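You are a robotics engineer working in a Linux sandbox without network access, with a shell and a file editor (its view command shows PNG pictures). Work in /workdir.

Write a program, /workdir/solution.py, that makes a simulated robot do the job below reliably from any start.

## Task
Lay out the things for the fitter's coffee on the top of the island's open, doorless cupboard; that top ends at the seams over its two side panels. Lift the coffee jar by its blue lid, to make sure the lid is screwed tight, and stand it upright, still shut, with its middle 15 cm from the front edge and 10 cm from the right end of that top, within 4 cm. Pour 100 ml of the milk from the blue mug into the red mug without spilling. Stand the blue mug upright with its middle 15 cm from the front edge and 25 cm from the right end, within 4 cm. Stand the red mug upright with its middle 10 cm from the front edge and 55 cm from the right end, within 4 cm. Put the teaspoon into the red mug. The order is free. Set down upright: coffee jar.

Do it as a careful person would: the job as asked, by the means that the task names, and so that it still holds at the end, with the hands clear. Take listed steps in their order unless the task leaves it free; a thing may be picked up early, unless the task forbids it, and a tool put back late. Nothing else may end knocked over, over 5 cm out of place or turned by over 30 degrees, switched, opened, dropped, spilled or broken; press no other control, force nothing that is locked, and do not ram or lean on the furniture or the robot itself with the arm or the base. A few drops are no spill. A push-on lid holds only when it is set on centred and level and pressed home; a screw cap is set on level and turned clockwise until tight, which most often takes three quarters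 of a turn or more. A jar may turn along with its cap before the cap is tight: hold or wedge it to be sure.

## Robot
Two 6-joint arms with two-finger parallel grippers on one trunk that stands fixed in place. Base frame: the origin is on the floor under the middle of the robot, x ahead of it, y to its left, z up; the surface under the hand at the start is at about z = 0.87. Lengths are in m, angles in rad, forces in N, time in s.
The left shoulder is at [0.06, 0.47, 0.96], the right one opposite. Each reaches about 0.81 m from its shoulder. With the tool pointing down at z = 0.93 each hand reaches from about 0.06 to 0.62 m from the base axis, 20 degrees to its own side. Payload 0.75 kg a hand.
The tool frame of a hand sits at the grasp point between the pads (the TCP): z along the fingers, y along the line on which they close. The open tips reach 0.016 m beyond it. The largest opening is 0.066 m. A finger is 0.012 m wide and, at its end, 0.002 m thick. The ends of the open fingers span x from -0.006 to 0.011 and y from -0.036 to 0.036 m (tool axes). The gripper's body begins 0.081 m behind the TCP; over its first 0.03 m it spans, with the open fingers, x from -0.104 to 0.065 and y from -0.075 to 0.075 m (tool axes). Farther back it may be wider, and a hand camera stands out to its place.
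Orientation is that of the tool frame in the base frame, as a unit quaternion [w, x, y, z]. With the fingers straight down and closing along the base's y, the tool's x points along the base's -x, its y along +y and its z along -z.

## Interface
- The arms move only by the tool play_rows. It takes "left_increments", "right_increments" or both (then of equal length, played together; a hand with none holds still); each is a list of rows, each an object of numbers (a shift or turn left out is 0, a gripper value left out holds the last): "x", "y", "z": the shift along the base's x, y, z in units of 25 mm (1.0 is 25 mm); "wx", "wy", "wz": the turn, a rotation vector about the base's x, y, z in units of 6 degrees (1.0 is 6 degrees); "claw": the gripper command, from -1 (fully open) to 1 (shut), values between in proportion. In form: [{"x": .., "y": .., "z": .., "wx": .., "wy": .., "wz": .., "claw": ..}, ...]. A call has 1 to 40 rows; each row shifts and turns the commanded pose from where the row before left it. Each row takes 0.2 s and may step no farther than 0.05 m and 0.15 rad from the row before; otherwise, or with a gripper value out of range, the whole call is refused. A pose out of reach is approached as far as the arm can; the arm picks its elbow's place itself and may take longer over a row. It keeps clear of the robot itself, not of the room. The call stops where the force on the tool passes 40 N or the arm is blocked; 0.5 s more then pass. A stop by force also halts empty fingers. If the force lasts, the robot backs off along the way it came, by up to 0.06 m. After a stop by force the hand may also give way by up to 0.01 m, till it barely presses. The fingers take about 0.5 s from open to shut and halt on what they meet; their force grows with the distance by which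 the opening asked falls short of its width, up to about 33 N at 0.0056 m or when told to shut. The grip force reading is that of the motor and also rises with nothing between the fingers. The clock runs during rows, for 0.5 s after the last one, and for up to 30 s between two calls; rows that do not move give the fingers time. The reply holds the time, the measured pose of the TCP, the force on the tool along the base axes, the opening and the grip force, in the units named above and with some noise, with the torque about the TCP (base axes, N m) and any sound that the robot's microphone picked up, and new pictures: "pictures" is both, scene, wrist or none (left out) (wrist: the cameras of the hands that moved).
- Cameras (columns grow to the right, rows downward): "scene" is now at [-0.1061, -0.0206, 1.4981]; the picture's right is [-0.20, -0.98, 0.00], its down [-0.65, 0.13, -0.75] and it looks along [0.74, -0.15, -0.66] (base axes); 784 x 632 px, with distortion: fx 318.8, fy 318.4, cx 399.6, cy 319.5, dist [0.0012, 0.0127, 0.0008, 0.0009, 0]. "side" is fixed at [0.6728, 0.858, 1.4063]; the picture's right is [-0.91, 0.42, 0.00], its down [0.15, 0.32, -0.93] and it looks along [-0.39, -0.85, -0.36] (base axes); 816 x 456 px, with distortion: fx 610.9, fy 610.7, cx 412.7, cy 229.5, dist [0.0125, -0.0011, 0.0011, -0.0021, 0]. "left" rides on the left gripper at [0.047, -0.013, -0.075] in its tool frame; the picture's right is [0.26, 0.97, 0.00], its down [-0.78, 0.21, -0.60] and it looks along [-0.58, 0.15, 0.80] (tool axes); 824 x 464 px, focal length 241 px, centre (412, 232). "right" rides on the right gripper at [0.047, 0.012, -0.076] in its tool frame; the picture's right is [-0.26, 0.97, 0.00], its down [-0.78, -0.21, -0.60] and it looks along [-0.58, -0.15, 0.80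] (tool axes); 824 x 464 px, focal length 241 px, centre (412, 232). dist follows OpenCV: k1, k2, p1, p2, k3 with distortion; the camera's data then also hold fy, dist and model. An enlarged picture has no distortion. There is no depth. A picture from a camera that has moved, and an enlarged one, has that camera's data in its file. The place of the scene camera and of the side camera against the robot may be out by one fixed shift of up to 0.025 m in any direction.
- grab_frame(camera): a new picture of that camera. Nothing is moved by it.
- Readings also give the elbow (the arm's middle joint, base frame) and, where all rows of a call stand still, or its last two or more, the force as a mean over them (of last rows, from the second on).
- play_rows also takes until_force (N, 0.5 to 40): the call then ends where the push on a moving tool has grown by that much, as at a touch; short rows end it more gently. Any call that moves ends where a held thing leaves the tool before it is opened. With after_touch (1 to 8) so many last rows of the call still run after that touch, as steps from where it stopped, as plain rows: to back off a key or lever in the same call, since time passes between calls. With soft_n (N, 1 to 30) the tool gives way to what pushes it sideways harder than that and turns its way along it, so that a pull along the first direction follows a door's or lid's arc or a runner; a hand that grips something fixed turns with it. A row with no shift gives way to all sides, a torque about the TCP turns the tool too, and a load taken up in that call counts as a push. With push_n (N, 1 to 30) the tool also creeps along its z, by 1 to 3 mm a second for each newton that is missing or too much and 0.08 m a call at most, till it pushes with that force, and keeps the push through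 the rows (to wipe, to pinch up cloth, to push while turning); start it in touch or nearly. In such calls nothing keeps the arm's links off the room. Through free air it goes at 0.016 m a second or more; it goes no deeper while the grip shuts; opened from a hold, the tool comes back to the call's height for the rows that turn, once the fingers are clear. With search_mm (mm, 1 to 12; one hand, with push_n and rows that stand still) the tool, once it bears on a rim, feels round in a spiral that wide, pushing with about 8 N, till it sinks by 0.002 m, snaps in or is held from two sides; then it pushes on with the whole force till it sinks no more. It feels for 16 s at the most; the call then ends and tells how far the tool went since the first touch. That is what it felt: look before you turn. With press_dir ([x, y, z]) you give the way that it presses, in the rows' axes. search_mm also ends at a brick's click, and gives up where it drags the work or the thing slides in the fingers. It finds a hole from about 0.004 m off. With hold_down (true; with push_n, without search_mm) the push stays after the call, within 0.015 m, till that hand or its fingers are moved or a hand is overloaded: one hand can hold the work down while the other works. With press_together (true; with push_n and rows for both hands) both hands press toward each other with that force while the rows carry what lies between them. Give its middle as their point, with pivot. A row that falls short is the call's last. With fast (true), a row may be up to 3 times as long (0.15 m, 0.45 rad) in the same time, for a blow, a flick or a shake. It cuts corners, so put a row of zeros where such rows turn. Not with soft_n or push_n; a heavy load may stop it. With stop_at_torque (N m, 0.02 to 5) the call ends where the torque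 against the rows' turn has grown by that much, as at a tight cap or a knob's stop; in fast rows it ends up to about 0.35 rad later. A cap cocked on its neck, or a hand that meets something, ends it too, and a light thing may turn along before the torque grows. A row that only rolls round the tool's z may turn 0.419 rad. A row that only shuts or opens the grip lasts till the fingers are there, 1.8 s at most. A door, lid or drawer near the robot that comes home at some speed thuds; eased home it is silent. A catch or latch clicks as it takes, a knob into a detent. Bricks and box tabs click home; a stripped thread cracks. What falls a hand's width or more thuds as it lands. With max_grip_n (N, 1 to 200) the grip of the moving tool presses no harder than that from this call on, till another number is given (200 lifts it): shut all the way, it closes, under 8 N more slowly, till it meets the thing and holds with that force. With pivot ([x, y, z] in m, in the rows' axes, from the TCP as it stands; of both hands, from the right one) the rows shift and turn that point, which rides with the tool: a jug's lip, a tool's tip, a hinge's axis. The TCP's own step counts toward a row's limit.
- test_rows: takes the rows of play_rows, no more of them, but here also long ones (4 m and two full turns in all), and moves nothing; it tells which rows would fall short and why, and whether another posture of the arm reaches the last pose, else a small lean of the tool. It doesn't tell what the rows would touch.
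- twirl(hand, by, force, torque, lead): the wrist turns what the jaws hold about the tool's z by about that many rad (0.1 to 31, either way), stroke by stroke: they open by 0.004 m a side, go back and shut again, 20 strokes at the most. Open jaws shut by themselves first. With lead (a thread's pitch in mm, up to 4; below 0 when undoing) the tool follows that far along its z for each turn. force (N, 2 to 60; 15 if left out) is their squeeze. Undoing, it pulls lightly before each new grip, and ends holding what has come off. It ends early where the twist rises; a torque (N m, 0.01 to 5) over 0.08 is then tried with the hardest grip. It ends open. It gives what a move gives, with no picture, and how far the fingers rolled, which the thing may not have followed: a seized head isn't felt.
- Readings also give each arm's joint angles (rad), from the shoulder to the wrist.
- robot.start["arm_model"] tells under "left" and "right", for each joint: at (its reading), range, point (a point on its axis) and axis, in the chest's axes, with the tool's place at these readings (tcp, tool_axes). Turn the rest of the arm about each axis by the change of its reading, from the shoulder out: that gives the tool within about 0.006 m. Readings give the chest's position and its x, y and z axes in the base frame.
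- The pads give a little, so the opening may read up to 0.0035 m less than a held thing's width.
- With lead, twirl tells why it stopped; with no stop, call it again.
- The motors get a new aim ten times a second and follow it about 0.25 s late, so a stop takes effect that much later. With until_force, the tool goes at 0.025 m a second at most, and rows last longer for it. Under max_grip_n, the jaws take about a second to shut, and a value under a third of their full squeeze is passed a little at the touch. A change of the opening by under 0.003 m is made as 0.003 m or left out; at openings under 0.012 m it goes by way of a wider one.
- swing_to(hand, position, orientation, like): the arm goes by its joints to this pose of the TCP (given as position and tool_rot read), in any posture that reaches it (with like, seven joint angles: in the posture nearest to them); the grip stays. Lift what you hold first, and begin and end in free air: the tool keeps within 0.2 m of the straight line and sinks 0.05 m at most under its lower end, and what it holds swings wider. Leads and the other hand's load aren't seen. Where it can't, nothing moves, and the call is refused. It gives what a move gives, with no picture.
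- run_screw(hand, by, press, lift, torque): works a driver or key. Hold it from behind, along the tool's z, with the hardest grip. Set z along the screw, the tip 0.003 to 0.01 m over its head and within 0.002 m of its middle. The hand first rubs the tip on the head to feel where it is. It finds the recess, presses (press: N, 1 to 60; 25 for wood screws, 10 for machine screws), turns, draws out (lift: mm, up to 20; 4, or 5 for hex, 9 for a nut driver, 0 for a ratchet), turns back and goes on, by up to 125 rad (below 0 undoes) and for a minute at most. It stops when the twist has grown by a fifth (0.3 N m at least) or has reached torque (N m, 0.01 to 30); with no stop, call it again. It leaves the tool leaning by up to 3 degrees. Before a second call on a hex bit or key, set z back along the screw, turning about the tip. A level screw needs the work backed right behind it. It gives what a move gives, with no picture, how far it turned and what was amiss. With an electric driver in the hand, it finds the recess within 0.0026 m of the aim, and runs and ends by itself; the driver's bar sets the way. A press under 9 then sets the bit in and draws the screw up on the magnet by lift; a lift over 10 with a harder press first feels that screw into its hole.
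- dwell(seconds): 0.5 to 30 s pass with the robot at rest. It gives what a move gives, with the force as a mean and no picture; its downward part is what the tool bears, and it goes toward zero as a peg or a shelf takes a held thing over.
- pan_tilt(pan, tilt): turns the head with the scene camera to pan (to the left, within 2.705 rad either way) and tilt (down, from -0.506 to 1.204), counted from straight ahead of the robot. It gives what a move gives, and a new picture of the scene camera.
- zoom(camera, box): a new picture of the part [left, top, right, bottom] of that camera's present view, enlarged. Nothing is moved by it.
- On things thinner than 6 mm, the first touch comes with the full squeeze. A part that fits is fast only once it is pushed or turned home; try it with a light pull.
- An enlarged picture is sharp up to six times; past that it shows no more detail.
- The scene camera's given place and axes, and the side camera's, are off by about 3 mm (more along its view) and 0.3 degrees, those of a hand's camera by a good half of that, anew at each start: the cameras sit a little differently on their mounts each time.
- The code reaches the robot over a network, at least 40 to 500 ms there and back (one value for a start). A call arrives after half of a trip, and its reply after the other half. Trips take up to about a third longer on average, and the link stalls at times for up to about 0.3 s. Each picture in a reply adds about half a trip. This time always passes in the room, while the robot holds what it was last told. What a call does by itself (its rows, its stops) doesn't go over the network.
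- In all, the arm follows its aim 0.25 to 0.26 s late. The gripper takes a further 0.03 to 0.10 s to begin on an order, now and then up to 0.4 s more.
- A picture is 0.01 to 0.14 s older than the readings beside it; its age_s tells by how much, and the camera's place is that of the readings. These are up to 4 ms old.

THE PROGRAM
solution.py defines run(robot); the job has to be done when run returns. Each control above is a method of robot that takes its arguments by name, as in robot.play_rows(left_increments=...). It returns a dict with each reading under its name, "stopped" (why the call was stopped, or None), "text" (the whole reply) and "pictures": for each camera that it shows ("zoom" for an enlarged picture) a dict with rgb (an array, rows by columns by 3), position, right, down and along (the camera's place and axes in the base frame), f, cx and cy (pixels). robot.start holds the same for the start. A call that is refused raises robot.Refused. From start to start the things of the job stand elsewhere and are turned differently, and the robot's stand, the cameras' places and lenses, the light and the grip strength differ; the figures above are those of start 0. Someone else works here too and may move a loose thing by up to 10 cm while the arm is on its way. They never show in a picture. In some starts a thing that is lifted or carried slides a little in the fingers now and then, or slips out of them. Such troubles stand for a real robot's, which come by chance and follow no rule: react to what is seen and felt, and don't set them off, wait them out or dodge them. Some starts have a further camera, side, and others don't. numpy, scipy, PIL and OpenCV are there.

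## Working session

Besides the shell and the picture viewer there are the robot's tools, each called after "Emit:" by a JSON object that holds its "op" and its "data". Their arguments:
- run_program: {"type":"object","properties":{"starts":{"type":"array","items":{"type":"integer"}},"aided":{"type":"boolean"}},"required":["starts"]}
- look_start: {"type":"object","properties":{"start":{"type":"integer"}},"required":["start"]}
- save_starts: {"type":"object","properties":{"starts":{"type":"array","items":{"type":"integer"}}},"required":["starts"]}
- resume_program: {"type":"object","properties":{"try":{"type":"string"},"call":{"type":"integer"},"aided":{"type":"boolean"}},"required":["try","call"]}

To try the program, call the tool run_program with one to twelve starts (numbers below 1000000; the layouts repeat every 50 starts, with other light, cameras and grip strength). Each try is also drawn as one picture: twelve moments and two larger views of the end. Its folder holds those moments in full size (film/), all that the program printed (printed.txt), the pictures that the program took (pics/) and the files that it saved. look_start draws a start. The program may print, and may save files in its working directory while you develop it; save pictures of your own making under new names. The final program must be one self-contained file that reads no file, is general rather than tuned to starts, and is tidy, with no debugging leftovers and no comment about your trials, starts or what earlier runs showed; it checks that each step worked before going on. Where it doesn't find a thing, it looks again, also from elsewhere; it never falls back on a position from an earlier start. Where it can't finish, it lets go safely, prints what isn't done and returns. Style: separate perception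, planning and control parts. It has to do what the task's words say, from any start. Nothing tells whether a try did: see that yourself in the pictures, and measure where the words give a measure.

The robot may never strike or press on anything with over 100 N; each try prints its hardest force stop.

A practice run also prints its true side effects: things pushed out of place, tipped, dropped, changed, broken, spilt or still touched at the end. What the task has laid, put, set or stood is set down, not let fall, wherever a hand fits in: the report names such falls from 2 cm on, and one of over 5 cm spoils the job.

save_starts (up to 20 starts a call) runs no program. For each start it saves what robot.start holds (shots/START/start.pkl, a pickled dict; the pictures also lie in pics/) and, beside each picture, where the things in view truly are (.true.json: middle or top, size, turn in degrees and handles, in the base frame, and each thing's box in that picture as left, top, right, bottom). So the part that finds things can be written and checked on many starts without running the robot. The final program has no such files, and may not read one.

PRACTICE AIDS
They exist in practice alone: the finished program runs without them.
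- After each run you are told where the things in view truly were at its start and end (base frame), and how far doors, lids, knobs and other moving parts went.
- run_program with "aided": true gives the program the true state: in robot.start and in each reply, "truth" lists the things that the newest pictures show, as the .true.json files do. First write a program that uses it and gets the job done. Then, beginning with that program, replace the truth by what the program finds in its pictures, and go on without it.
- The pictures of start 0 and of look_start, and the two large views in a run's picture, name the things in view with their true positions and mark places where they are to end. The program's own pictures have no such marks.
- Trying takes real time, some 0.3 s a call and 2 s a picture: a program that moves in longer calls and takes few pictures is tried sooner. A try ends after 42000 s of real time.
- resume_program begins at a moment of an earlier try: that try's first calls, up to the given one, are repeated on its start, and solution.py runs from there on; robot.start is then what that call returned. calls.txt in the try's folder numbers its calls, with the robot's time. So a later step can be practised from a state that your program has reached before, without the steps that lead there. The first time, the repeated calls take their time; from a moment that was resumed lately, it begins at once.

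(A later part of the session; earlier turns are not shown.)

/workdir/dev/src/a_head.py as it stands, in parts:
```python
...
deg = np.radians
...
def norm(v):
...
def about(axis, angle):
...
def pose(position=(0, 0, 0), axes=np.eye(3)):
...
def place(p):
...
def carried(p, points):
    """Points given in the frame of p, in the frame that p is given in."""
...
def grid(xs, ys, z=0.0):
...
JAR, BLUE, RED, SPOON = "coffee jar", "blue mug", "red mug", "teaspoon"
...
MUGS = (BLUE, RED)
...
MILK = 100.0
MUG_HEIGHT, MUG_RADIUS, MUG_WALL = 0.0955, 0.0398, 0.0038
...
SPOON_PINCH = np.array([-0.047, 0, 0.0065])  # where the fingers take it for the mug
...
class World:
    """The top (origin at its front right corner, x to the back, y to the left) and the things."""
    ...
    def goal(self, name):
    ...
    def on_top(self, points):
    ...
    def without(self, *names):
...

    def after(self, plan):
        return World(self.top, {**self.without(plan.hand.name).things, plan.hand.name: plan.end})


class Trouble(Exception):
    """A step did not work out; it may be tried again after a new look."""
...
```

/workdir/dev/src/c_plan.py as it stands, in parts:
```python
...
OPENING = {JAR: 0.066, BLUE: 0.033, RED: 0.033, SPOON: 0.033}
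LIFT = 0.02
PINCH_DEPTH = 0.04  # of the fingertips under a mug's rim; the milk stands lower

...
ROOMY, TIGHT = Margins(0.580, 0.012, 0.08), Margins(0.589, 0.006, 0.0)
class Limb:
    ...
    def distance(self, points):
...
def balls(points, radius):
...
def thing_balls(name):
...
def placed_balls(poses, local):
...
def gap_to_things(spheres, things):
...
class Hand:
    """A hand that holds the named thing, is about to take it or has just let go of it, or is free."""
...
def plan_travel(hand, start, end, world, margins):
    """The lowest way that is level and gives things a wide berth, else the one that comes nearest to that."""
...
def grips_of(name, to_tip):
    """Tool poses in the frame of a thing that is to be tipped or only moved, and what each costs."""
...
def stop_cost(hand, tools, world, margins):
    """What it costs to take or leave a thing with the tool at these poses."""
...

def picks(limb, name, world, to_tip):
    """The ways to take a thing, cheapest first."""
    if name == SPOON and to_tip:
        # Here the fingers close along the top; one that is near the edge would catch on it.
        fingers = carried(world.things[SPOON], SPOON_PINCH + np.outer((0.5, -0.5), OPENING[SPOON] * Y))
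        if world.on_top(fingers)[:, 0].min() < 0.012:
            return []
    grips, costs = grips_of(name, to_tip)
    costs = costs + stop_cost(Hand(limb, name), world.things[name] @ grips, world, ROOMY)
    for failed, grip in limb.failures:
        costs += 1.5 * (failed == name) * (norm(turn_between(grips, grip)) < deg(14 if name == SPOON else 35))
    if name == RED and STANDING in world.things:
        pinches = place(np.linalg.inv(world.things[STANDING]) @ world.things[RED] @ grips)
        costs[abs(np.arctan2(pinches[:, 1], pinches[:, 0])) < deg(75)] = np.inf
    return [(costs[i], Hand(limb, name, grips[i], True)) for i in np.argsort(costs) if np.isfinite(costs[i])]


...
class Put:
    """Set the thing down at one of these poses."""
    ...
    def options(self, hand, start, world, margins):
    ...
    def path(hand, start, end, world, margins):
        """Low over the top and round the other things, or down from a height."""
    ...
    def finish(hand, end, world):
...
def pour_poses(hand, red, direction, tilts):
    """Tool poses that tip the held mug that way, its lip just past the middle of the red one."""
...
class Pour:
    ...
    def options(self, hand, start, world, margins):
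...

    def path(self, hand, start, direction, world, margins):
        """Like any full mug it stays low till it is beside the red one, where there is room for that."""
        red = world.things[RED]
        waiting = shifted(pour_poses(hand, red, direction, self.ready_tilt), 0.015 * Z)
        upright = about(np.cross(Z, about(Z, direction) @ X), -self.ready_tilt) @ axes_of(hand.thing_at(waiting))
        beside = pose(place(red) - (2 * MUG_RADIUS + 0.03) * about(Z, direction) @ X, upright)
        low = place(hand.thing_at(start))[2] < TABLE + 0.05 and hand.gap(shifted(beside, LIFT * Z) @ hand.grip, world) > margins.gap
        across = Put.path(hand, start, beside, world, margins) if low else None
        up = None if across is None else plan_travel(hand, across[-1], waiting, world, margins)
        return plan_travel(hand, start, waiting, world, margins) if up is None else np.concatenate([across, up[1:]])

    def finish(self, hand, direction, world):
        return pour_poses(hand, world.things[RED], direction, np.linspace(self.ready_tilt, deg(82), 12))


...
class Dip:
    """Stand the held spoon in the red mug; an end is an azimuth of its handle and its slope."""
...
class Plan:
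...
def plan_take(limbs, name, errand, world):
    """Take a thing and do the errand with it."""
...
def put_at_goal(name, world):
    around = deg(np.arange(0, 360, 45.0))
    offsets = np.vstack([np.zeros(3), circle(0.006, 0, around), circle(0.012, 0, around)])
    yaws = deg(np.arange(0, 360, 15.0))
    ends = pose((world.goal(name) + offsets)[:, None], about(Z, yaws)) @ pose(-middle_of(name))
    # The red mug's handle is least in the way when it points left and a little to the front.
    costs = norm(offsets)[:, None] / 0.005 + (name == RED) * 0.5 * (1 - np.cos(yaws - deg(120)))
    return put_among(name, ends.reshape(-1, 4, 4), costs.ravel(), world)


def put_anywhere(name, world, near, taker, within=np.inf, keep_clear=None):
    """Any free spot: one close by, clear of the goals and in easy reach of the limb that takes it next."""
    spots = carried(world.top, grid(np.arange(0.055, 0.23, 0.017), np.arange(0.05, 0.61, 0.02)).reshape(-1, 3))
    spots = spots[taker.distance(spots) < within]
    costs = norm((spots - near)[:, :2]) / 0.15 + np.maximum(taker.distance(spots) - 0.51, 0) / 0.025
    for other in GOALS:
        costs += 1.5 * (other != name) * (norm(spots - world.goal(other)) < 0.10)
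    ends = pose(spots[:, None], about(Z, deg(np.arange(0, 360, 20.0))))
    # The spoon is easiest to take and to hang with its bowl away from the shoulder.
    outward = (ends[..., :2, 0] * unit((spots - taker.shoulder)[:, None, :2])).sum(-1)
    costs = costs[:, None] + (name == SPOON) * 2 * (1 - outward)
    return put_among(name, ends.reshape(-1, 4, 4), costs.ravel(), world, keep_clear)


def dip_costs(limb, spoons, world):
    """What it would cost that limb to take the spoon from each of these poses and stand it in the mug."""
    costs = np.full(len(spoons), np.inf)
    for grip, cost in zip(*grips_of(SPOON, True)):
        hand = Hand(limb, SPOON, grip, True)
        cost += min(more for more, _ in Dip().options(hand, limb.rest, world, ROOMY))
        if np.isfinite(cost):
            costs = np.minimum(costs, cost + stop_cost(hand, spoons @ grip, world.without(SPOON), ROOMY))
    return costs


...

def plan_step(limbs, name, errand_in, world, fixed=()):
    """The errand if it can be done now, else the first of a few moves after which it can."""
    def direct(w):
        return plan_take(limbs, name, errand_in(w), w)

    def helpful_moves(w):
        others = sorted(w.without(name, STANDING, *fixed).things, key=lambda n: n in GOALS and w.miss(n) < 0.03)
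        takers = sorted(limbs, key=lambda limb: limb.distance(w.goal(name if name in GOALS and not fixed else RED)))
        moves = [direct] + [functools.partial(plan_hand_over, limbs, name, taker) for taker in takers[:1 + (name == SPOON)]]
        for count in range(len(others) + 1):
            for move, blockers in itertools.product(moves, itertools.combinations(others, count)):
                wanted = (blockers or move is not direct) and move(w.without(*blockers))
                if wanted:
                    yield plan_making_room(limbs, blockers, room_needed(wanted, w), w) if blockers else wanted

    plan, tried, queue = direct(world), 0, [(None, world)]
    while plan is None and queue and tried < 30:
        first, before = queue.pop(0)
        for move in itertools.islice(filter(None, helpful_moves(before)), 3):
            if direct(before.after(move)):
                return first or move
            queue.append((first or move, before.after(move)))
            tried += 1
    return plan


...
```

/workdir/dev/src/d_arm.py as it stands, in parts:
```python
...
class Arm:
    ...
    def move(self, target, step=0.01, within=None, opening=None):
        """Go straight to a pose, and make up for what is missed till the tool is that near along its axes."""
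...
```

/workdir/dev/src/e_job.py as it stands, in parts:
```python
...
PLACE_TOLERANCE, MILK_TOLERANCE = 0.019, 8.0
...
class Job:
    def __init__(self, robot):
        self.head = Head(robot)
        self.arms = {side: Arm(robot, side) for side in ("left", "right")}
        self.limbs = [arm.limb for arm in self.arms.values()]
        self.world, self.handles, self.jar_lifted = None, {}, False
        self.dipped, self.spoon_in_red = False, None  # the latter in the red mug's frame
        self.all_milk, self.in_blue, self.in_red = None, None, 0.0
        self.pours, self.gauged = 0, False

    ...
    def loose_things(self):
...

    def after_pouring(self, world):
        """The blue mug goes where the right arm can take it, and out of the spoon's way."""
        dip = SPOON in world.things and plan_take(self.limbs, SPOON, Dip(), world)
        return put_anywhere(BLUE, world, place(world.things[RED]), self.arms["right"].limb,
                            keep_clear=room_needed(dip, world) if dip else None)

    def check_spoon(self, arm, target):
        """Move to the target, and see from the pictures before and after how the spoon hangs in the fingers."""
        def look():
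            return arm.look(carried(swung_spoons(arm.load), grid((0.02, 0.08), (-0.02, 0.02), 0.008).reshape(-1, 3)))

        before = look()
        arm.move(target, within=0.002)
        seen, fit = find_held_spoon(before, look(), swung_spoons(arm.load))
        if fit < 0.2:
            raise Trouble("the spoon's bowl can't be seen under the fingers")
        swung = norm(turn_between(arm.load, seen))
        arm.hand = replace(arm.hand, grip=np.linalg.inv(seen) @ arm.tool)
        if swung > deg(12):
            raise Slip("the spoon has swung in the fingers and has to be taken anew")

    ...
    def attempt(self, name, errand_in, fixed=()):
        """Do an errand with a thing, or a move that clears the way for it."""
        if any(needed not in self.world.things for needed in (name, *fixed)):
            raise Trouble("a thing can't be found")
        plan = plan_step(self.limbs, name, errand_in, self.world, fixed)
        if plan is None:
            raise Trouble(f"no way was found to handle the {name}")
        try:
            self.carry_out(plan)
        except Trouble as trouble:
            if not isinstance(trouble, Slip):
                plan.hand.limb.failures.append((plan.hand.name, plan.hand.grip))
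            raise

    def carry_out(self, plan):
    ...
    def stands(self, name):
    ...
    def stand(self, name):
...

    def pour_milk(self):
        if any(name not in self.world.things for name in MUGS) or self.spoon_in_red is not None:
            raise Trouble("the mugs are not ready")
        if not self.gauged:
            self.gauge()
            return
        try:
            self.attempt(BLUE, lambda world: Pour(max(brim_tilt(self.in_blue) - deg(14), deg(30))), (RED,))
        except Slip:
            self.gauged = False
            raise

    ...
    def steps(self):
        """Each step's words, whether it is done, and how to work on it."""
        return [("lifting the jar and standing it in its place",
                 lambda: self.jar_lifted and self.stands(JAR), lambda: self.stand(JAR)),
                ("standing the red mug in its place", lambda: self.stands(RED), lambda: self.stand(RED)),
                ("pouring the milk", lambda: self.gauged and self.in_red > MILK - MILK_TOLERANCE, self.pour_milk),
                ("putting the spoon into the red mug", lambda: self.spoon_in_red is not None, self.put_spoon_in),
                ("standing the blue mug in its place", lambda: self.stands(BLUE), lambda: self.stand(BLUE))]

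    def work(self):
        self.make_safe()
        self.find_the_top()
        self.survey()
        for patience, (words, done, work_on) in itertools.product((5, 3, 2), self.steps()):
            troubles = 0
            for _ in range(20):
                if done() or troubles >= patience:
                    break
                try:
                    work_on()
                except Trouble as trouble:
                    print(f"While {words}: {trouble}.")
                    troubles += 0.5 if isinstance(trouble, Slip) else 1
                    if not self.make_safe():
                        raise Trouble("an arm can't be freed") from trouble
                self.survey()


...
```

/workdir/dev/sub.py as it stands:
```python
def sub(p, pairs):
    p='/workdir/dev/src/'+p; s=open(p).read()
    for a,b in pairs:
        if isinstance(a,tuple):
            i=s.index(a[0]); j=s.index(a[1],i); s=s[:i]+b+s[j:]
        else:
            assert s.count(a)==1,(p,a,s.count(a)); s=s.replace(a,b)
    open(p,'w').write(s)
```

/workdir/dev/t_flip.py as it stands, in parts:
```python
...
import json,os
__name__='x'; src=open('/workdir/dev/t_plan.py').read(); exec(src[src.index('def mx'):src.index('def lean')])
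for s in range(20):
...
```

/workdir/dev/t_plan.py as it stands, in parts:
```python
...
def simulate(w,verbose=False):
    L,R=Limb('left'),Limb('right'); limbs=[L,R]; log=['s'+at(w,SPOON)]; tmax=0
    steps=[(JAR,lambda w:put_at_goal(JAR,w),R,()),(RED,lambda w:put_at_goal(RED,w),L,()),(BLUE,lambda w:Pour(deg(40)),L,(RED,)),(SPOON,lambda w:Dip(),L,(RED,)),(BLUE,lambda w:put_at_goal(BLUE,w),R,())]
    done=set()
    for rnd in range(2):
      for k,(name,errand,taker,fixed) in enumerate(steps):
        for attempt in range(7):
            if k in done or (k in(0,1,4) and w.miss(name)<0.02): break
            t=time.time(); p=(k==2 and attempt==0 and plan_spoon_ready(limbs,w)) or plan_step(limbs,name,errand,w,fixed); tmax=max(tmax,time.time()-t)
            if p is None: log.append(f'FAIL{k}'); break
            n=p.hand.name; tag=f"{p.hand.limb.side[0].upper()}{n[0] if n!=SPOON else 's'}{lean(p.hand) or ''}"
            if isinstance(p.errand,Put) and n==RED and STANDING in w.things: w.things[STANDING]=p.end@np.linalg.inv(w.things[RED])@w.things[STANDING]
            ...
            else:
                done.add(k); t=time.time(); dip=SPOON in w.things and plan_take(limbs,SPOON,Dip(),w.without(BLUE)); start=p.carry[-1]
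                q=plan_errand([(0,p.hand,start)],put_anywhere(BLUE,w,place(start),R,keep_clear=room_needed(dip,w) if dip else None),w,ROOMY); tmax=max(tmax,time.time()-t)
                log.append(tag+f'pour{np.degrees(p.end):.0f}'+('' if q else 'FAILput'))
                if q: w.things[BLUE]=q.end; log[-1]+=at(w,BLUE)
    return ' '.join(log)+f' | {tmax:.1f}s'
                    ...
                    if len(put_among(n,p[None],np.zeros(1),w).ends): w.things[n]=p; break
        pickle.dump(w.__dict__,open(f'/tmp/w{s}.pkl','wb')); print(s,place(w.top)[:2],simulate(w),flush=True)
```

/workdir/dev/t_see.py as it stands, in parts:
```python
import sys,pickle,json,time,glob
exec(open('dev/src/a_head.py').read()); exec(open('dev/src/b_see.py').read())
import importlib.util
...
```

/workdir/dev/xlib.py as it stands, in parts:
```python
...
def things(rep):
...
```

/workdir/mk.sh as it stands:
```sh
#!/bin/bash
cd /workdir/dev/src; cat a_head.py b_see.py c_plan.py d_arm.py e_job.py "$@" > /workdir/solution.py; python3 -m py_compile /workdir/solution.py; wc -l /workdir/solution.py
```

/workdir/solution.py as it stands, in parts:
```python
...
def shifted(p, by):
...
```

```bash
cd /workdir; cat > /tmp/e.py <<'EOF'
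exec(open('/workdir/dev/sub.py').read())
sub('c_plan.py',[
('''    # The red mug's handle is least in the way when it points left and a little to the front.
    costs = norm(offsets)[:, None] / 0.005 + (name == RED) * 0.5 * (1 - np.cos(yaws - deg(120)))
''','''    costs = norm(offsets)[:, None] / 0.005 + (name in MUGS) * 0.8 * (1 - np.cos(yaws - HANDLES_AWAY.get(name, 0)))
'''),
('''PINCH_DEPTH = 0.04 ''','''HANDLES_AWAY = {BLUE: deg(-70), RED: deg(120)}  # headings at which they are least in the way
PINCH_DEPTH = 0.04 '''),
(('''def dip_costs(limb, spoons, world):''','''def plan_step(limbs,'''),
'''def dip_costs(limbs, spoons, world):
    """What it would cost to take the spoon from each of these poses and stand it in the mug."""
    costs = np.full(len(spoons), np.inf)
    for limb, (grip, cost) in itertools.product(limbs, zip(*grips_of(SPOON, True))):
        hand = Hand(limb, SPOON, grip, True)
        cost += min(more for more, _ in Dip().options(hand, limb.rest, world, ROOMY))
        if np.isfinite(cost):
            costs = np.minimum(costs, cost + stop_cost(hand, spoons @ grip, world.without(SPOON), ROOMY))
    return np.where(near_edge(spoons, world), np.inf, costs)


def waiting_costs(limbs, spoons, world):
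    """What it costs to leave the spoon at each of these poses till the blue mug has gone from hand to hand to its place."""
    later = world.after(BLUE, pose(world.goal(BLUE), about(Z, HANDLES_AWAY[BLUE])))
    spots = free_spots(world)
    reach = sum(np.maximum(limb.distance(spots) - 0.53, 0) for limb in limbs) / 0.025
    reach[gap_to_things(balls(spots, MUG_RADIUS)[:, None], later.without(SPOON).things) < 0.018] = np.inf
    spheres = placed_balls(spoons, thing_balls(SPOON))
    room = (norm(spheres[:, None, :, :2] - spots[:, None, :2]) - spheres[:, None, :, 3]).min(2) - MUG_RADIUS
    costs = np.where(room > 0.022, reach, np.inf).min(1) - reach.min() + dip_costs(limbs, spoons, later)
    return np.where(gap_to_things(spheres, {BLUE: later.things[BLUE]}) > 0.022, costs, np.inf)


def plan_spoon_ready(limbs, world):
    """A move that lays the spoon ready to go into the mug last; None if it lies well or there is none."""
    spoon = world.things[SPOON]
    put = put_anywhere(SPOON, world, place(spoon), limbs[0])
    *there, here = waiting_costs(limbs, np.concatenate([put.ends, spoon[None]]), world)
    return None if here < min(there) + 3 else plan_take(limbs, SPOON, Put(put.ends, np.array(there)), world)


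def plan_hand_over(limbs, name, taker, world):
    """Move a thing to where the taker can go on with it."""
    put = put_anywhere(name, world, place(world.things[name]), taker, within=0.62)
    if name == SPOON:
        put.costs += np.minimum(dip_costs([taker], put.ends, world), 15)
    return plan_take(limbs, name, put, world)


'''),
('''            if direct(before.after(move)):
                return first or move
            queue.append((first or move, before.after(move)))
''','''            after = before.after(move.hand.name, move.end)
            if direct(after):
                return first or move
            queue.append((first or move, after))
'''),
(('''    if name == SPOON and to_tip:''','''    grips, costs = grips_of(name, to_tip)'''),'''    if name == SPOON and to_tip and near_edge(world.things[SPOON], world):
        return []
'''),
('''def picks(limb,''','''def near_edge(spoons, world):
    """Whether a finger that closes along the top, at the end of the spoon's handle, might catch on the edge."""
    fingers = carried(spoons, SPOON_PINCH + np.outer((0.5, -0.5), OPENING[SPOON] * Y))
    return world.on_top(fingers)[..., 0].min(-1) < 0.012


def picks(limb,'''),
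('''def put_anywhere(''','''def free_spots(world):
    return carried(world.top, grid(np.arange(0.058, 0.23, 0.017), np.arange(0.05, 0.61, 0.02)).reshape(-1, 3))


def put_anywhere('''),
('''    spots = carried(world.top, grid(np.arange(0.055, 0.23, 0.017), np.arange(0.05, 0.61, 0.02)).reshape(-1, 3))
''','''    spots = free_spots(world)
'''),
])
sub('a_head.py',[('''    def after(self, plan):
        return World(self.top, {**self.without(plan.hand.name).things, plan.hand.name: plan.end})
''','''    def after(self, name, p):
        return World(self.top, {**self.without(name).things, name: p})
''')])
s=open('/workdir/dev/t_plan.py').read()
s=s.replace("(SPOON,lambda w:Dip(),L,(RED,)),(BLUE,lambda w:put_at_goal(BLUE,w),R,())]","(BLUE,lambda w:put_at_goal(BLUE,w),R,()),(SPOON,lambda w:Dip(),L,(RED,))]").replace("k in(0,1,4)","k in(0,1,3)")
s=s.replace("dip=SPOON in w.things and plan_take(limbs,SPOON,Dip(),w.without(BLUE));","dip=None;").replace("put_anywhere(BLUE,w,place(start),R,","put_anywhere(BLUE,w,place(w.things[RED]),R,")
open('/workdir/dev/t_plan.py','w').write(s)
EOF
python3 /tmp/e.py;  (python3 dev/t_plan.py 0 1 2 3 4 5 6 7 8 9 > /tmp/a.txt & python3 dev/t_plan.py 10 11 12 13 14 15 16 17 18 19 > /tmp/b.txt; wait; cat /tmp/a.txt /tmp/b.txt)
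```

```text
0 [ 0.258 -0.451] s(5,39,-88) Rc9* Rr28* Rs15(11,35,-20) Lbpour70(6,45,20) Rb* Ls30dip270/74 | 0.6s
1 [ 0.208 -0.401] s(7,32,177) Rc9* Lr10* Rs(18,35,-20) Lbpour70(6,41,-60) Rb* Ls30dip270/74 | 0.5s
2 [ 0.258 -0.401] s(8,28,175) Rc9* Lb10(23,51,-100) Lr10* Rs(16,33,-20) Lb10pour70(6,41,-80) Rb* Ls30dip285/74 | 1.5s
3 [ 0.308 -0.351] s(9,29,-23) Rc20* Lr10* Rs(6,25,-80) Lbpour70(8,39,-160) Rb20* Ls30dip345/74 | 0.4s
4 [ 0.258 -0.351] s(10,25,124) Rc9* Lb(21,59,20) Lr* Rs(6,25,-80) Lbpour70(8,39,-60) Rb10* Ls30dip345/74 | 6.4s
5 [ 0.258 -0.401] s(4,23,-49) Rc9* Lb(21,57,120) Lr* Rs(6,25,-80) Lbpour70(8,41,20) Rb* Ls30dip330/74 | 1.7s
6 [ 0.208 -0.451] s(8,31,151) Rc9* Lb(23,59,40) Lr10* Rs(13,39,-160) Lbpour70(6,45,20) Rb* Rsdip30/74 | 1.6s
7 [ 0.308 -0.401] s(7,27,92) Rc32* Lr35* Rs(6,27,-80) Lb10pour70(6,41,60) Rb10* Ls30dip345/74 | 0.4s
8 [ 0.258 -0.351] s(6,30,124) Rc32* Lb(23,59,80) Lr10* Rs15(8,21,-60) Lbpour70(8,35,40) Rb* Ls30dip285/74 | 1.4s
9 [ 0.208 -0.451] s(4,31,-99) Rc9* Lr20* Lbpour70(6,45,-120) Rb* Ls15dip0/74 | 0.9s
10 [ 0.258 -0.451] s(4,17,68) Rc9* Lb(21,59,20) Lr35* Rs(11,39,20) Lbpour70(6,45,20) Rb* Rsdip90/74 | 1.1s
11 [ 0.258 -0.401] s(4,31,-65) Rc9* Lr20* Rs(6,25,-80) Lbpour70(8,41,20) Rb* Ls30dip330/74 | 0.6s
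12 [ 0.258 -0.401] s(10,25,112) Rc9* Lr10* Rs(16,33,-20) Lbpour70(6,41,40) Rb* Ls30dip285/74 | 0.5s
13 [ 0.208 -0.451] s(6,22,135) Rc9* Lb(21,59,160) Lr* Rs15(13,39,-160) Lbpour70(6,45,120) Rb* Rsdip30/74 | 1.7s
14 [ 0.258 -0.351] s(8,27,-72) Rc20* Lb(23,59,60) Lr* Ls15(18,39,0) Lbpour70(6,35,60) Rb* Ls15dip270/74 | 1.3s
15 [ 0.258 -0.351] s(5,23,-83) Rc9* Lr20* Lbpour70(8,37,80) Rb* Ls30dip345/74 | 0.8s
16 [ 0.258 -0.451] s(5,25,122) Rc9* Lb(21,59,-80) Rr28* Rs(11,39,20) Lbpour70(6,45,-100) Rb* Rs15dip90/81 | 0.8s
17 [ 0.308 -0.401] s(3,29,98) Rc20* Lr35* Rs(6,27,-80) Lbpour70(6,43,40) Rb10* Ls30dip345/74 | 0.5s
18 [ 0.308 -0.351] s(2,37,-81) Rc32* Lb(9,37,-120) Lr* Lbpour70(9,41,-100) Rb28* Ls15(11,39,-20) Ls15dip270/74 | 1.3s
19 [ 0.258 -0.451] s(6,35,180) Rc9* Lb(21,59,20) Lr20* Rs(11,39,20) Lbpour70(6,45,20) Rb* Rsdip90/74 | 1.4s
```

```bash
cd /workdir; cat > /tmp/e.py <<'EOF'
exec(open('/workdir/dev/sub.py').read())
sub('e_job.py',[
(('''    def after_pouring(self, world):''','''    def check_spoon(self'''),'''    def after_pouring(self, world):
        """The blue mug goes where the right arm can take it."""
        return put_anywhere(BLUE, world, place(world.things[RED]), self.arms["right"].limb)

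'''),
("        self.dipped, self.spoon_in_red = False, None  # the latter in the red mug's frame\n",
 "        self.spoon_ready, self.dipped, self.spoon_in_red = False, False, None  # the last in the red mug's frame\n"),
('''            raise Trouble(f"no way was found to handle the {name}")
        try:
            self.carry_out(plan)
''','''            raise Trouble(f"no way was found to handle the {name}")
        self.try_out(plan)

    def try_out(self, plan):
        """Carry out a plan; a grip that gives trouble is less favoured from then on."""
        try:
            self.carry_out(plan)
'''),
('''    def pour_milk(self):''','''    def lay_spoon_ready(self):
        plan = len(self.world.things) == len(self.loose_things()) == 4 and plan_spoon_ready(self.limbs, self.world)
        if plan:
            self.try_out(plan)
        self.spoon_ready = True

    def pour_milk(self):'''),
(('''                ("pouring the milk"''','''    def work(self):'''),
'''                ("laying the spoon ready", lambda: self.spoon_ready or self.pours, self.lay_spoon_ready),
                ("pouring the milk", lambda: self.gauged and self.in_red > MILK - MILK_TOLERANCE, self.pour_milk),
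                ("standing the blue mug in its place", lambda: self.stands(BLUE), lambda: self.stand(BLUE)),
                ("putting the spoon into the red mug", lambda: self.spoon_in_red is not None, self.put_spoon_in)]

'''),
])
EOF
python3 /tmp/e.py; (timeout 560 python3 dev/t_plan.py $(seq 20 39) > /tmp/a.txt & timeout 560 python3 dev/t_plan.py $(seq 40 59) > /tmp/b.txt; wait; cat /tmp/a.txt /tmp/b.txt | sed 's/([-0-9,]*)//g')
```

```text
20 [ 0.258 -0.451] s Rc9* Rr10 Lr20* Rs15 Lbpour70 Rb* Rs15dip90/81 | 0.6s
21 [ 0.208 -0.401] s Rc9* Lr* Rs Lbpour70 Rb* Ls30dip285/74 | 0.5s
22 [ 0.258 -0.401] s Rc9* Lr10* Rs Lb10pour70 Rb* Ls30dip270/74 | 0.5s
23 [ 0.308 -0.351] s Rc20* Lb Lr10* Rs Lbpour70 Rb20* Ls30dip345/74 | 1.3s
24 [ 0.258 -0.351] s Rc9* Lr10 Lb Lr* Rs Lbpour70 Rb10* Ls30dip345/74 | 5.8s
25 [ 0.258 -0.401] s Rc9* Lr* Lbpour70 Rb10* Rc9 Rs15dip45/81 Rc9* | 0.9s
26 [ 0.208 -0.451] s Rc9* Lb Lr28* Rs15 Lbpour70 Rb* Rsdip30/74 | 4.8s
27 [ 0.308 -0.401] s Rc9* Lr35* Rs Lb10pour70 Rb10* Ls30dip345/74 | 0.5s
28 [ 0.258 -0.351] s Rc9* Lr20* Rs15 Lbpour70 Rb* Ls30dip285/74 | 0.5s
29 [ 0.208 -0.451] s Rc9* Lr* Lbpour70 Rb* Rs30dip45/81 | 0.8s
30 [ 0.258 -0.451] s Rc9* Rr Lb Lr* Rs45 Lbpour70 Rb* Rsdip90/74 | 3.6s
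31 [ 0.258 -0.401] s Rc9* Lb Lr10* Lbpour70 Rb* Ls30dip345/74 | 1.3s
32 [ 0.258 -0.401] s Rc9* Lr10* Rs30 Lbpour70 Rb10* Ls15dip0/74 | 0.5s
33 [ 0.208 -0.451] s Rc9* Lb Lr* Rs15 Lbpour70 Rb* Rs15dip90/74 | 2.0s
34 [ 0.258 -0.351] s Rc20* Lb Lr20* Ls45 Lbpour70 Rb10* Ls30dip345/74 | 1.4s
35 [ 0.258 -0.351] s Rc9* Lb Lr28* Lbpour70 Rb* Ls30dip300/74 | 2.5s
36 [ 0.258 -0.451] s Rc9* Lb Rr28* Rs Lbpour70 Rb* Rsdip90/74 | 0.9s
37 [ 0.308 -0.401] s Rc20* Lb Lr20* Lbpour70 Rb20* Ls30dip345/74 | 1.5s
38 [ 0.308 -0.351] s Rc20* Lb Lr10* Lbpour70 Rb35* Ls15 Rb Rs30 Lsdip15/74 Rb* | 5.1s
39 [ 0.258 -0.451] s Rc9* Lb Lr10* Rs Lbpour70 Rb* Ls30dip270/74 | 1.5s
40 [ 0.258 -0.451] s Rc9* Rr Lr* Rs15 Lb10 Lbpour70 Rb* Rs15dip90/81 | 0.6s
41 [ 0.208 -0.401] s Rc9* Lr10* Rs15 Lbpour70 Rb* Ls15dip255/74 | 0.5s
42 [ 0.258 -0.401] s Rc9* Lb Lr* Rs Lbpour70 Rb* Ls30dip285/74 | 1.6s
43 [ 0.308 -0.351] s Rc9* Lb Lr* Rs15 Lbpour70 Rb28* Ls15dip15/74 | 1.4s
44 [ 0.258 -0.351] s Rc9* Lb Lr* Rs30 Lbpour70 Rb10* Ls15dip15/74 | 1.5s
45 [ 0.258 -0.401] s Rc9* Lb Lr10* Rs30 Lbpour70 Rb10* Ls30dip345/74 | 1.6s
46 [ 0.208 -0.451] s Rc9* Lb Lr* Rs15 Lbpour70 Rb* Rs15dip90/74 | 1.8s
47 [ 0.308 -0.401] s Rc32* Lr20* Rs Lbpour70 Rb20* Ls30dip345/74 | 0.5s
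48 [ 0.258 -0.351] s Rc32* Lr10* Rs15 Lbpour70 Rb10* Ls30dip285/74 | 0.4s
49 [ 0.208 -0.451] s Rc9* Lr35* Rs Lbpour70 Rb* Rs15dip90/74 | 0.6s
50 [ 0.258 -0.451] s Rc9* Rr Lb Lr* Rs30 Lbpour70 Rb* Ls30dip270/74 | 3.6s
51 [ 0.258 -0.401] s Rc9* Lb Lr20* Lbpour70 Rb10* Ls15dip0/74 | 1.5s
52 [ 0.258 -0.401] s Rc9* Lb Lr28* Rs30 Lbpour70 Rb* Ls30dip345/74 | 1.5s
53 [ 0.208 -0.451] s Rc9* Lb Lr* Rs Lbpour70 Rb* Rsdip30/74 | 1.7s
54 [ 0.258 -0.351] s Rc20* Lr* Lbpour70 Rb20* Ls15dip0/74 | 0.8s
55 [ 0.258 -0.351] s Rc20* Lb Lr* Lbpour70 Rc9 Rs Rb* Rs15 Ls15dip255/74 Rc9* | 12.0s
56 [ 0.258 -0.451] s Rc9* Rr10 Lr* Rs15 Lb20 Lbpour70 Rb* Ls30dip270/74 | 0.7s
57 [ 0.308 -0.401] s Rc20* Lb Lr28* Rs15 Lbpour70 Rb20* Ls30dip345/74 | 1.0s
58 [ 0.308 -0.351] s Rc32* Lb Lr20* Rs30 Lbpour70 Lb28 Rb* Ls15dip255/74 | 1.5s
59 [ 0.258 -0.451] s Rc9* Lb Lr28* Rs15 Lbpour70 Rb* Rs15dip90/81 | 1.3s
```

```bash
cd /workdir; cat > /tmp/e.py <<'EOF'
exec(open('/workdir/dev/sub.py').read())
sub('c_plan.py',[(".min(1) - reach.min() + dip_costs",".min(1) + dip_costs"),
(('''    *there, here = waiting''','''def plan_hand_over'''),'''    costs = waiting_costs(limbs, np.concatenate([spoon[None], put.ends]), world)
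    return None if costs[0] < costs.min() + 3 else plan_take(limbs, SPOON, Put(put.ends, costs[1:]), world)


''')])
EOF
python3 /tmp/e.py; sed -i "s|log.append(tag+f'pour{np.degrees(p.end):.0f}'|verbose and print((place(p.hand.thing_at(p.carry))[::3,2]*1e3-870).astype(int),np.degrees(tilt_of(p.hand.thing_at(p.carry)))[::3].astype(int)); log.append(tag+f'pour{np.degrees(p.end):.0f}'|; s|simulate(w),flush|simulate(w,'V' in __import__('os').environ),flush|" dev/t_plan.py; (V=1 python3 dev/t_plan.py 0 1 2 3 9 > /tmp/a.txt & V=1 python3 dev/t_plan.py 10 11 14 17 18 > /tmp/b.txt; wait; cat /tmp/a.txt /tmp/b.txt| sed 's/([-0-9,]*)//g')
```

```text
[ 20  66  90 101 112 122 133 144 157 171 189 144] [ 0  2  5  9 13 18 22 26 31 35 39 40]
0 [ 0.258 -0.451] s Rc9* Rr28* Rs15 Lbpour70 Rb* Ls30dip270/74 | 0.6s
[ 20  70 121 154 152 151 151 152 156 144] [ 0  3  7 10 14 18 24 30 36 39]
1 [ 0.208 -0.401] s Rc9* Lr10* Rs Lbpour70 Rb* Ls30dip270/74 | 0.6s
[ 20  20  20  20  20  20  50  79 123 144] [ 0  0  0  0  0  0  0 15 30 40]
2 [ 0.258 -0.401] s Rc9* Lb10 Lr10* Rs Lb10pour70 Rb* Ls30dip285/74 | 1.6s
[ 20  65  88  99 110 120 130 140 151 163 178 174 129] [ 0  1  3  7 11 16 20 24 28 32 37 39 39]
3 [ 0.308 -0.351] s Rc20* Lr10* Rs Lbpour70 Rb20* Ls30dip345/74 | 0.4s
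[ 20  55  70  85 100 115 131 148 167 189 144] [ 0  1  6 11 16 20 25 30 35 40 39]
9 [ 0.208 -0.451] s Rc9* Lr20* Lbpour70 Rb* Ls15dip0/74 | 0.8s
[ 20  72 124 126 128 130 134 140 150 144] [ 0  3  6  9 14 19 25 30 36 39]
10 [ 0.258 -0.451] s Rc9* Lb Lr35* Rs Lbpour70 Rb* Rsdip90/74 | 1.2s
[ 20  68 118 123 147 129] [ 0  8 15 22 35 39]
11 [ 0.258 -0.401] s Rc9* Lr20* Rs Lbpour70 Rb* Ls30dip330/74 | 0.6s
[ 20  64  88 102 116 132 150 172 174 129] [ 0  0  4 10 16 23 29 35 39 39]
14 [ 0.258 -0.351] s Rc20* Lb Lr* Ls15 Lbpour70 Rb* Ls15dip270/74 | 1.3s
[ 20  55  69  82  95 107 118 129 141 153 167 183 159] [ 0  4  7 10 13 17 20 24 28 31 35 38 39]
17 [ 0.308 -0.401] s Rc20* Lr35* Rs Lbpour70 Rb10* Ls30dip345/74 | 0.5s
[ 20  60  79 100 122 148 178 159] [ 0  6 11 17 24 31 37 39]
18 [ 0.308 -0.351] s Rc32* Lb Lr* Lbpour70 Rb28* Ls15 Ls15dip270/74 | 1.3s
```

```bash
cd /workdir; cat > /tmp/e.py <<'EOF'
exec(open('/workdir/dev/sub.py').read())
sub('c_plan.py',[(('''    def path(self, hand, start, direction, world, margins):
        """Like any''','''    def finish(self, hand, direction, world):'''),'''    def path(self, hand, start, direction, world, margins):
        waiting = shifted(pour_poses(hand, world.things[RED], direction, self.ready_tilt), 0.015 * Z)
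        return plan_travel(hand, start, waiting, world, margins)

''')])
EOF
python3 /tmp/e.py; ./mk.sh z_debug.py; python3 -c "import ast;ast.parse(open('solution.py').read())"; python3 dev/t_plan.py 11; cp -r dev/src dev/src_bak_1300
```

```text
2213 /workdir/solution.py
11 [ 0.258 -0.401] s(4,31,-65) Rc9* Lr20* Rs(6,25,-80) Lbpour70(8,41,20) Rb* Ls30dip330/74 | 0.6s
```

Emit:
{"op": "run_program", "data": {"starts": [11,5,18,0], "aided": true}}

```text
start 11: the program ran to its end; ended at 384 s after 202 calls; force stops 0; side effects: none; picture: runs/027_start11/film.png
truly, at the start (base frame, m): coffee jar middle [0.443, -0.169, 0.951], turned 129.0 degrees; island open cupboard top top [0.4, -0.075, 0.87], turned -90.0 degrees; mug middle [0.455, 0.172, 0.917], turned 126.0 degrees; mug middle [0.44, 0.006, 0.917], turned 66.0 degrees; teaspoon middle [0.3, -0.092, 0.877], turned -65.0 degrees; lid middle [0.443, -0.169, 1.023], turned 129.0 degrees; tool battery middle [0.536, 0.448, 0.908], turned -86.0 degrees; battery two release catch middle [0.542, 0.391, 0.908], turned to -0.0 degrees (shut 0.0, open 12.0)
truly, at the end (base frame, m): coffee jar middle [0.408, -0.301, 0.951], turned 114.0 degrees; island open cupboard top top [0.4, -0.075, 0.87], turned -90.0 degrees; mug middle [0.418, -0.161, 0.917], turned -61.0 degrees; mug middle [0.367, 0.158, 0.917], turned 84.0 degrees; teaspoon middle [0.381, 0.127, 0.94], turned 150.0 degrees; lid middle [0.408, -0.301, 1.023], turned 114.0 degrees; tool battery middle [0.536, 0.448, 0.908], turned -86.0 degrees; battery two release catch middle [0.542, 0.391, 0.908], turned to -0.0 degrees (shut 0.0, open 12.0); last cleat screw middle [0.57, 0.64, 0.926], slid to 0.0 (shut 0.0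, open 0.018); long spirit level middle [0.599, -0.511, 0.898], turned 92.0 degrees
truly, parts that move: battery two release catch turns from 0 (shut) to 12 (open) degrees: -0 at the start, -0 to -0 on the way, -0 at the end; last cleat screw slides from 0 (shut) to 18 (open) mm: 0 at the start, 0 to 0 on the way, 0 at the end; cordless drill trigger slides from 0 (shut) to 9 (open) mm: -0 at the start, -0 to -0 on the way, -0 at the end; cordless drill chuck turns from 0 (shut) to 360 (open) degrees: -0 at the start, -0 to -0 on the way, -0 at the end; middle cleat screw slides from 0 (shut) to 18 (open) mm: 0 at the start, 0 to 0 on the way, 0 at the end
The coffee things are laid out.

start 5: the program ran to its end; ended at 607 s after 346 calls; force stops 0; side effects: none; picture: runs/027_start5/film.png
truly, at the start (base frame, m): coffee jar middle [0.476, -0.213, 0.951], turned -24.0 degrees; island open cupboard top top [0.4, -0.075, 0.87], turned -90.0 degrees; mug middle [0.363, 0.169, 0.917], turned 112.0 degrees; mug middle [0.353, -0.011, 0.917], turned -17.0 degrees; teaspoon middle [0.303, -0.168, 0.877], turned -49.0 degrees; lid middle [0.476, -0.213, 1.023], turned -24.0 degrees; tool battery middle [0.536, 0.448, 0.908], turned -86.0 degrees; battery two release catch middle [0.542, 0.391, 0.908], turned to -0.0 degrees (shut 0.0, open 12.0); last cleat screw middle [0.57, 0.64, 0.926], slid to 0.0 (shut 0.0, open 0.018)
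truly, at the end (base frame, m): coffee jar middle [0.41, -0.304, 0.951], turned -25.0 degrees; island open cupboard top top [0.4, -0.075, 0.87], turned -90.0 degrees; mug middle [0.417, -0.162, 0.917], turned -62.0 degrees; mug middle [0.36, 0.159, 0.917], turned 109.0 degrees; teaspoon middle [0.48, 0.106, 0.877], turned -81.0 degrees; lid middle [0.41, -0.304, 1.023], turned -25.0 degrees; tool battery middle [0.536, 0.448, 0.908], turned -86.0 degrees; battery two release catch middle [0.542, 0.391, 0.908], turned to -0.0 degrees (shut 0.0, open 12.0); long spirit level middle [0.599, -0.512, 0.898], turned 92.0 degrees
truly, parts that move: battery two release catch turns from 0 (shut) to 12 (open) degrees: -0 at the start, -0 to -0 on the way, -0 at the end; last cleat screw slides from 0 (shut) to 18 (open) mm: 0 at the start, 0 to 0 on the way, 0 at the end; cordless drill trigger slides from 0 (shut) to 9 (open) mm: -0 at the start, -0 to -0 on the way, -0 at the end; cordless drill chuck turns from 0 (shut) to 360 (open) degrees: -0 at the start, -0 to -0 on the way, -0 at the end
While putting the spoon into the red mug: the red mug is not where it was seen.
While putting the spoon into the red mug: the red mug may have been moved.
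While putting the spoon into the red mug: the spoon's bowl can't be seen under the fingers.
While freeing the left arm: the teaspoon slipped out of the fingers.
While putting the spoon into the red mug: the teaspoon may have been moved.
While putting the spoon into the red mug: the fingers missed the teaspoon or have it askew.
While putting the spoon into the red mug: no way was found to handle the teaspoon.
While putting the spoon into the red mug: no way was found to handle the teaspoon.
While putting the spoon into the red mug: no way was found to handle the teaspoon.
While putting the spoon into the red mug: no way was found to handle the teaspoon.
While putting the spoon into the red mug: no way was found to handle the teaspoon.
Not done: putting the spoon into the red mug.

start 18: the program ran to its end; ended at 358 s after 226 calls; force stops 0; side effects: none; picture: runs/027_start18/film.png
truly, at the start (base frame, m): coffee jar middle [0.48, -0.054, 0.951], turned -46.0 degrees; island open cupboard top top [0.45, -0.025, 0.87], turned -90.0 degrees; mug middle [0.465, 0.244, 0.917], turned -147.0 degrees; mug middle [0.495, 0.093, 0.917], turned -1.0 degrees; teaspoon middle [0.331, 0.014, 0.877], turned -81.0 degrees; lid middle [0.48, -0.054, 1.023], turned -46.0 degrees; long spirit level middle [0.649, -0.461, 0.898], turned 92.0 degrees
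truly, at the end (base frame, m): coffee jar middle [0.462, -0.253, 0.951], turned -53.0 degrees; island open cupboard top top [0.45, -0.025, 0.87], turned -90.0 degrees; mug middle [0.457, -0.113, 0.917], turned -112.0 degrees; mug middle [0.409, 0.209, 0.917], turned 109.0 degrees; teaspoon middle [0.407, 0.172, 0.941], turned 77.0 degrees; lid middle [0.462, -0.253, 1.023], turned -53.0 degrees; tool battery middle [0.586, 0.498, 0.908], turned -86.0 degrees; battery two release catch middle [0.592, 0.441, 0.908], turned to -0.0 degrees (shut 0.0, open 12.0)
truly, parts that move: battery two release catch turns from 0 (shut) to 12 (open) degrees: -0 at the start, -0 to -0 on the way, -0 at the end; cordless drill trigger slides from 0 (shut) to 9 (open) mm: -0 at the start, -0 to -0 on the way, -0 at the end; cordless drill chuck turns from 0 (shut) to 360 (open) degrees: -0 at the start, -0 to -0 on the way, -0 at the end
The coffee things are laid out.

start 0: the program ran to its end; ended at 371 s after 211 calls; force stops 0; side effects: none; picture: runs/027_start0/film.png
truly, at the start (base frame, m): coffee jar middle [0.467, -0.248, 0.951], turned 162.0 degrees; island open cupboard top top [0.4, -0.125, 0.87], turned -90.0 degrees; mug middle [0.473, 0.096, 0.917], turned 5.0 degrees; mug middle [0.473, -0.031, 0.917], turned 69.0 degrees; teaspoon middle [0.305, -0.058, 0.877], turned -88.0 degrees; lid middle [0.467, -0.248, 1.023], turned 162.0 degrees; tool battery middle [0.536, 0.398, 0.908], turned -86.0 degrees; battery two release catch middle [0.542, 0.341, 0.908], turned to -0.0 degrees (shut 0.0, open 12.0); last cleat screw middle [0.57, 0.59, 0.926], slid to 0.0 (shut 0.0, open 0.018); middle cleat screw middle [0.57, 0.71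, 0.926], slid to 0.0 (shut 0.0, open 0.018)
truly, at the end (base frame, m): coffee jar middle [0.405, -0.352, 0.951], turned 142.0 degrees; island open cupboard top top [0.4, -0.125, 0.87], turned -90.0 degrees; mug middle [0.405, -0.212, 0.917], turned -94.0 degrees; mug middle [0.36, 0.11, 0.917], turned 73.0 degrees; teaspoon middle [0.359, 0.114, 0.94], turned -105.0 degrees; lid middle [0.405, -0.352, 1.023], turned 142.0 degrees; tool battery middle [0.536, 0.398, 0.908], turned -86.0 degrees; battery two release catch middle [0.542, 0.341, 0.908], turned to -0.0 degrees (shut 0.0, open 12.0); long spirit level middle [0.599, -0.562, 0.898], turned 92.0 degrees
truly, parts that move: battery two release catch turns from 0 (shut) to 12 (open) degrees: -0 at the start, -0 to -0 on the way, -0 at the end; last cleat screw slides from 0 (shut) to 18 (open) mm: 0 at the start, 0 to 0 on the way, 0 at the end; middle cleat screw slides from 0 (shut) to 18 (open) mm: 0 at the start, 0 to 0 on the way, 0 at the end; cordless drill trigger slides from 0 (shut) to 9 (open) mm: -0 at the start, -0 to -0 on the way, -0 at the end; cordless drill chuck turns from 0 (shut) to 360 (open) degrees: -0 at the start, -0 to -0 on the way, -0 at the end
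While standing the red mug in its place: something was moved.
The coffee things are laid out.
```

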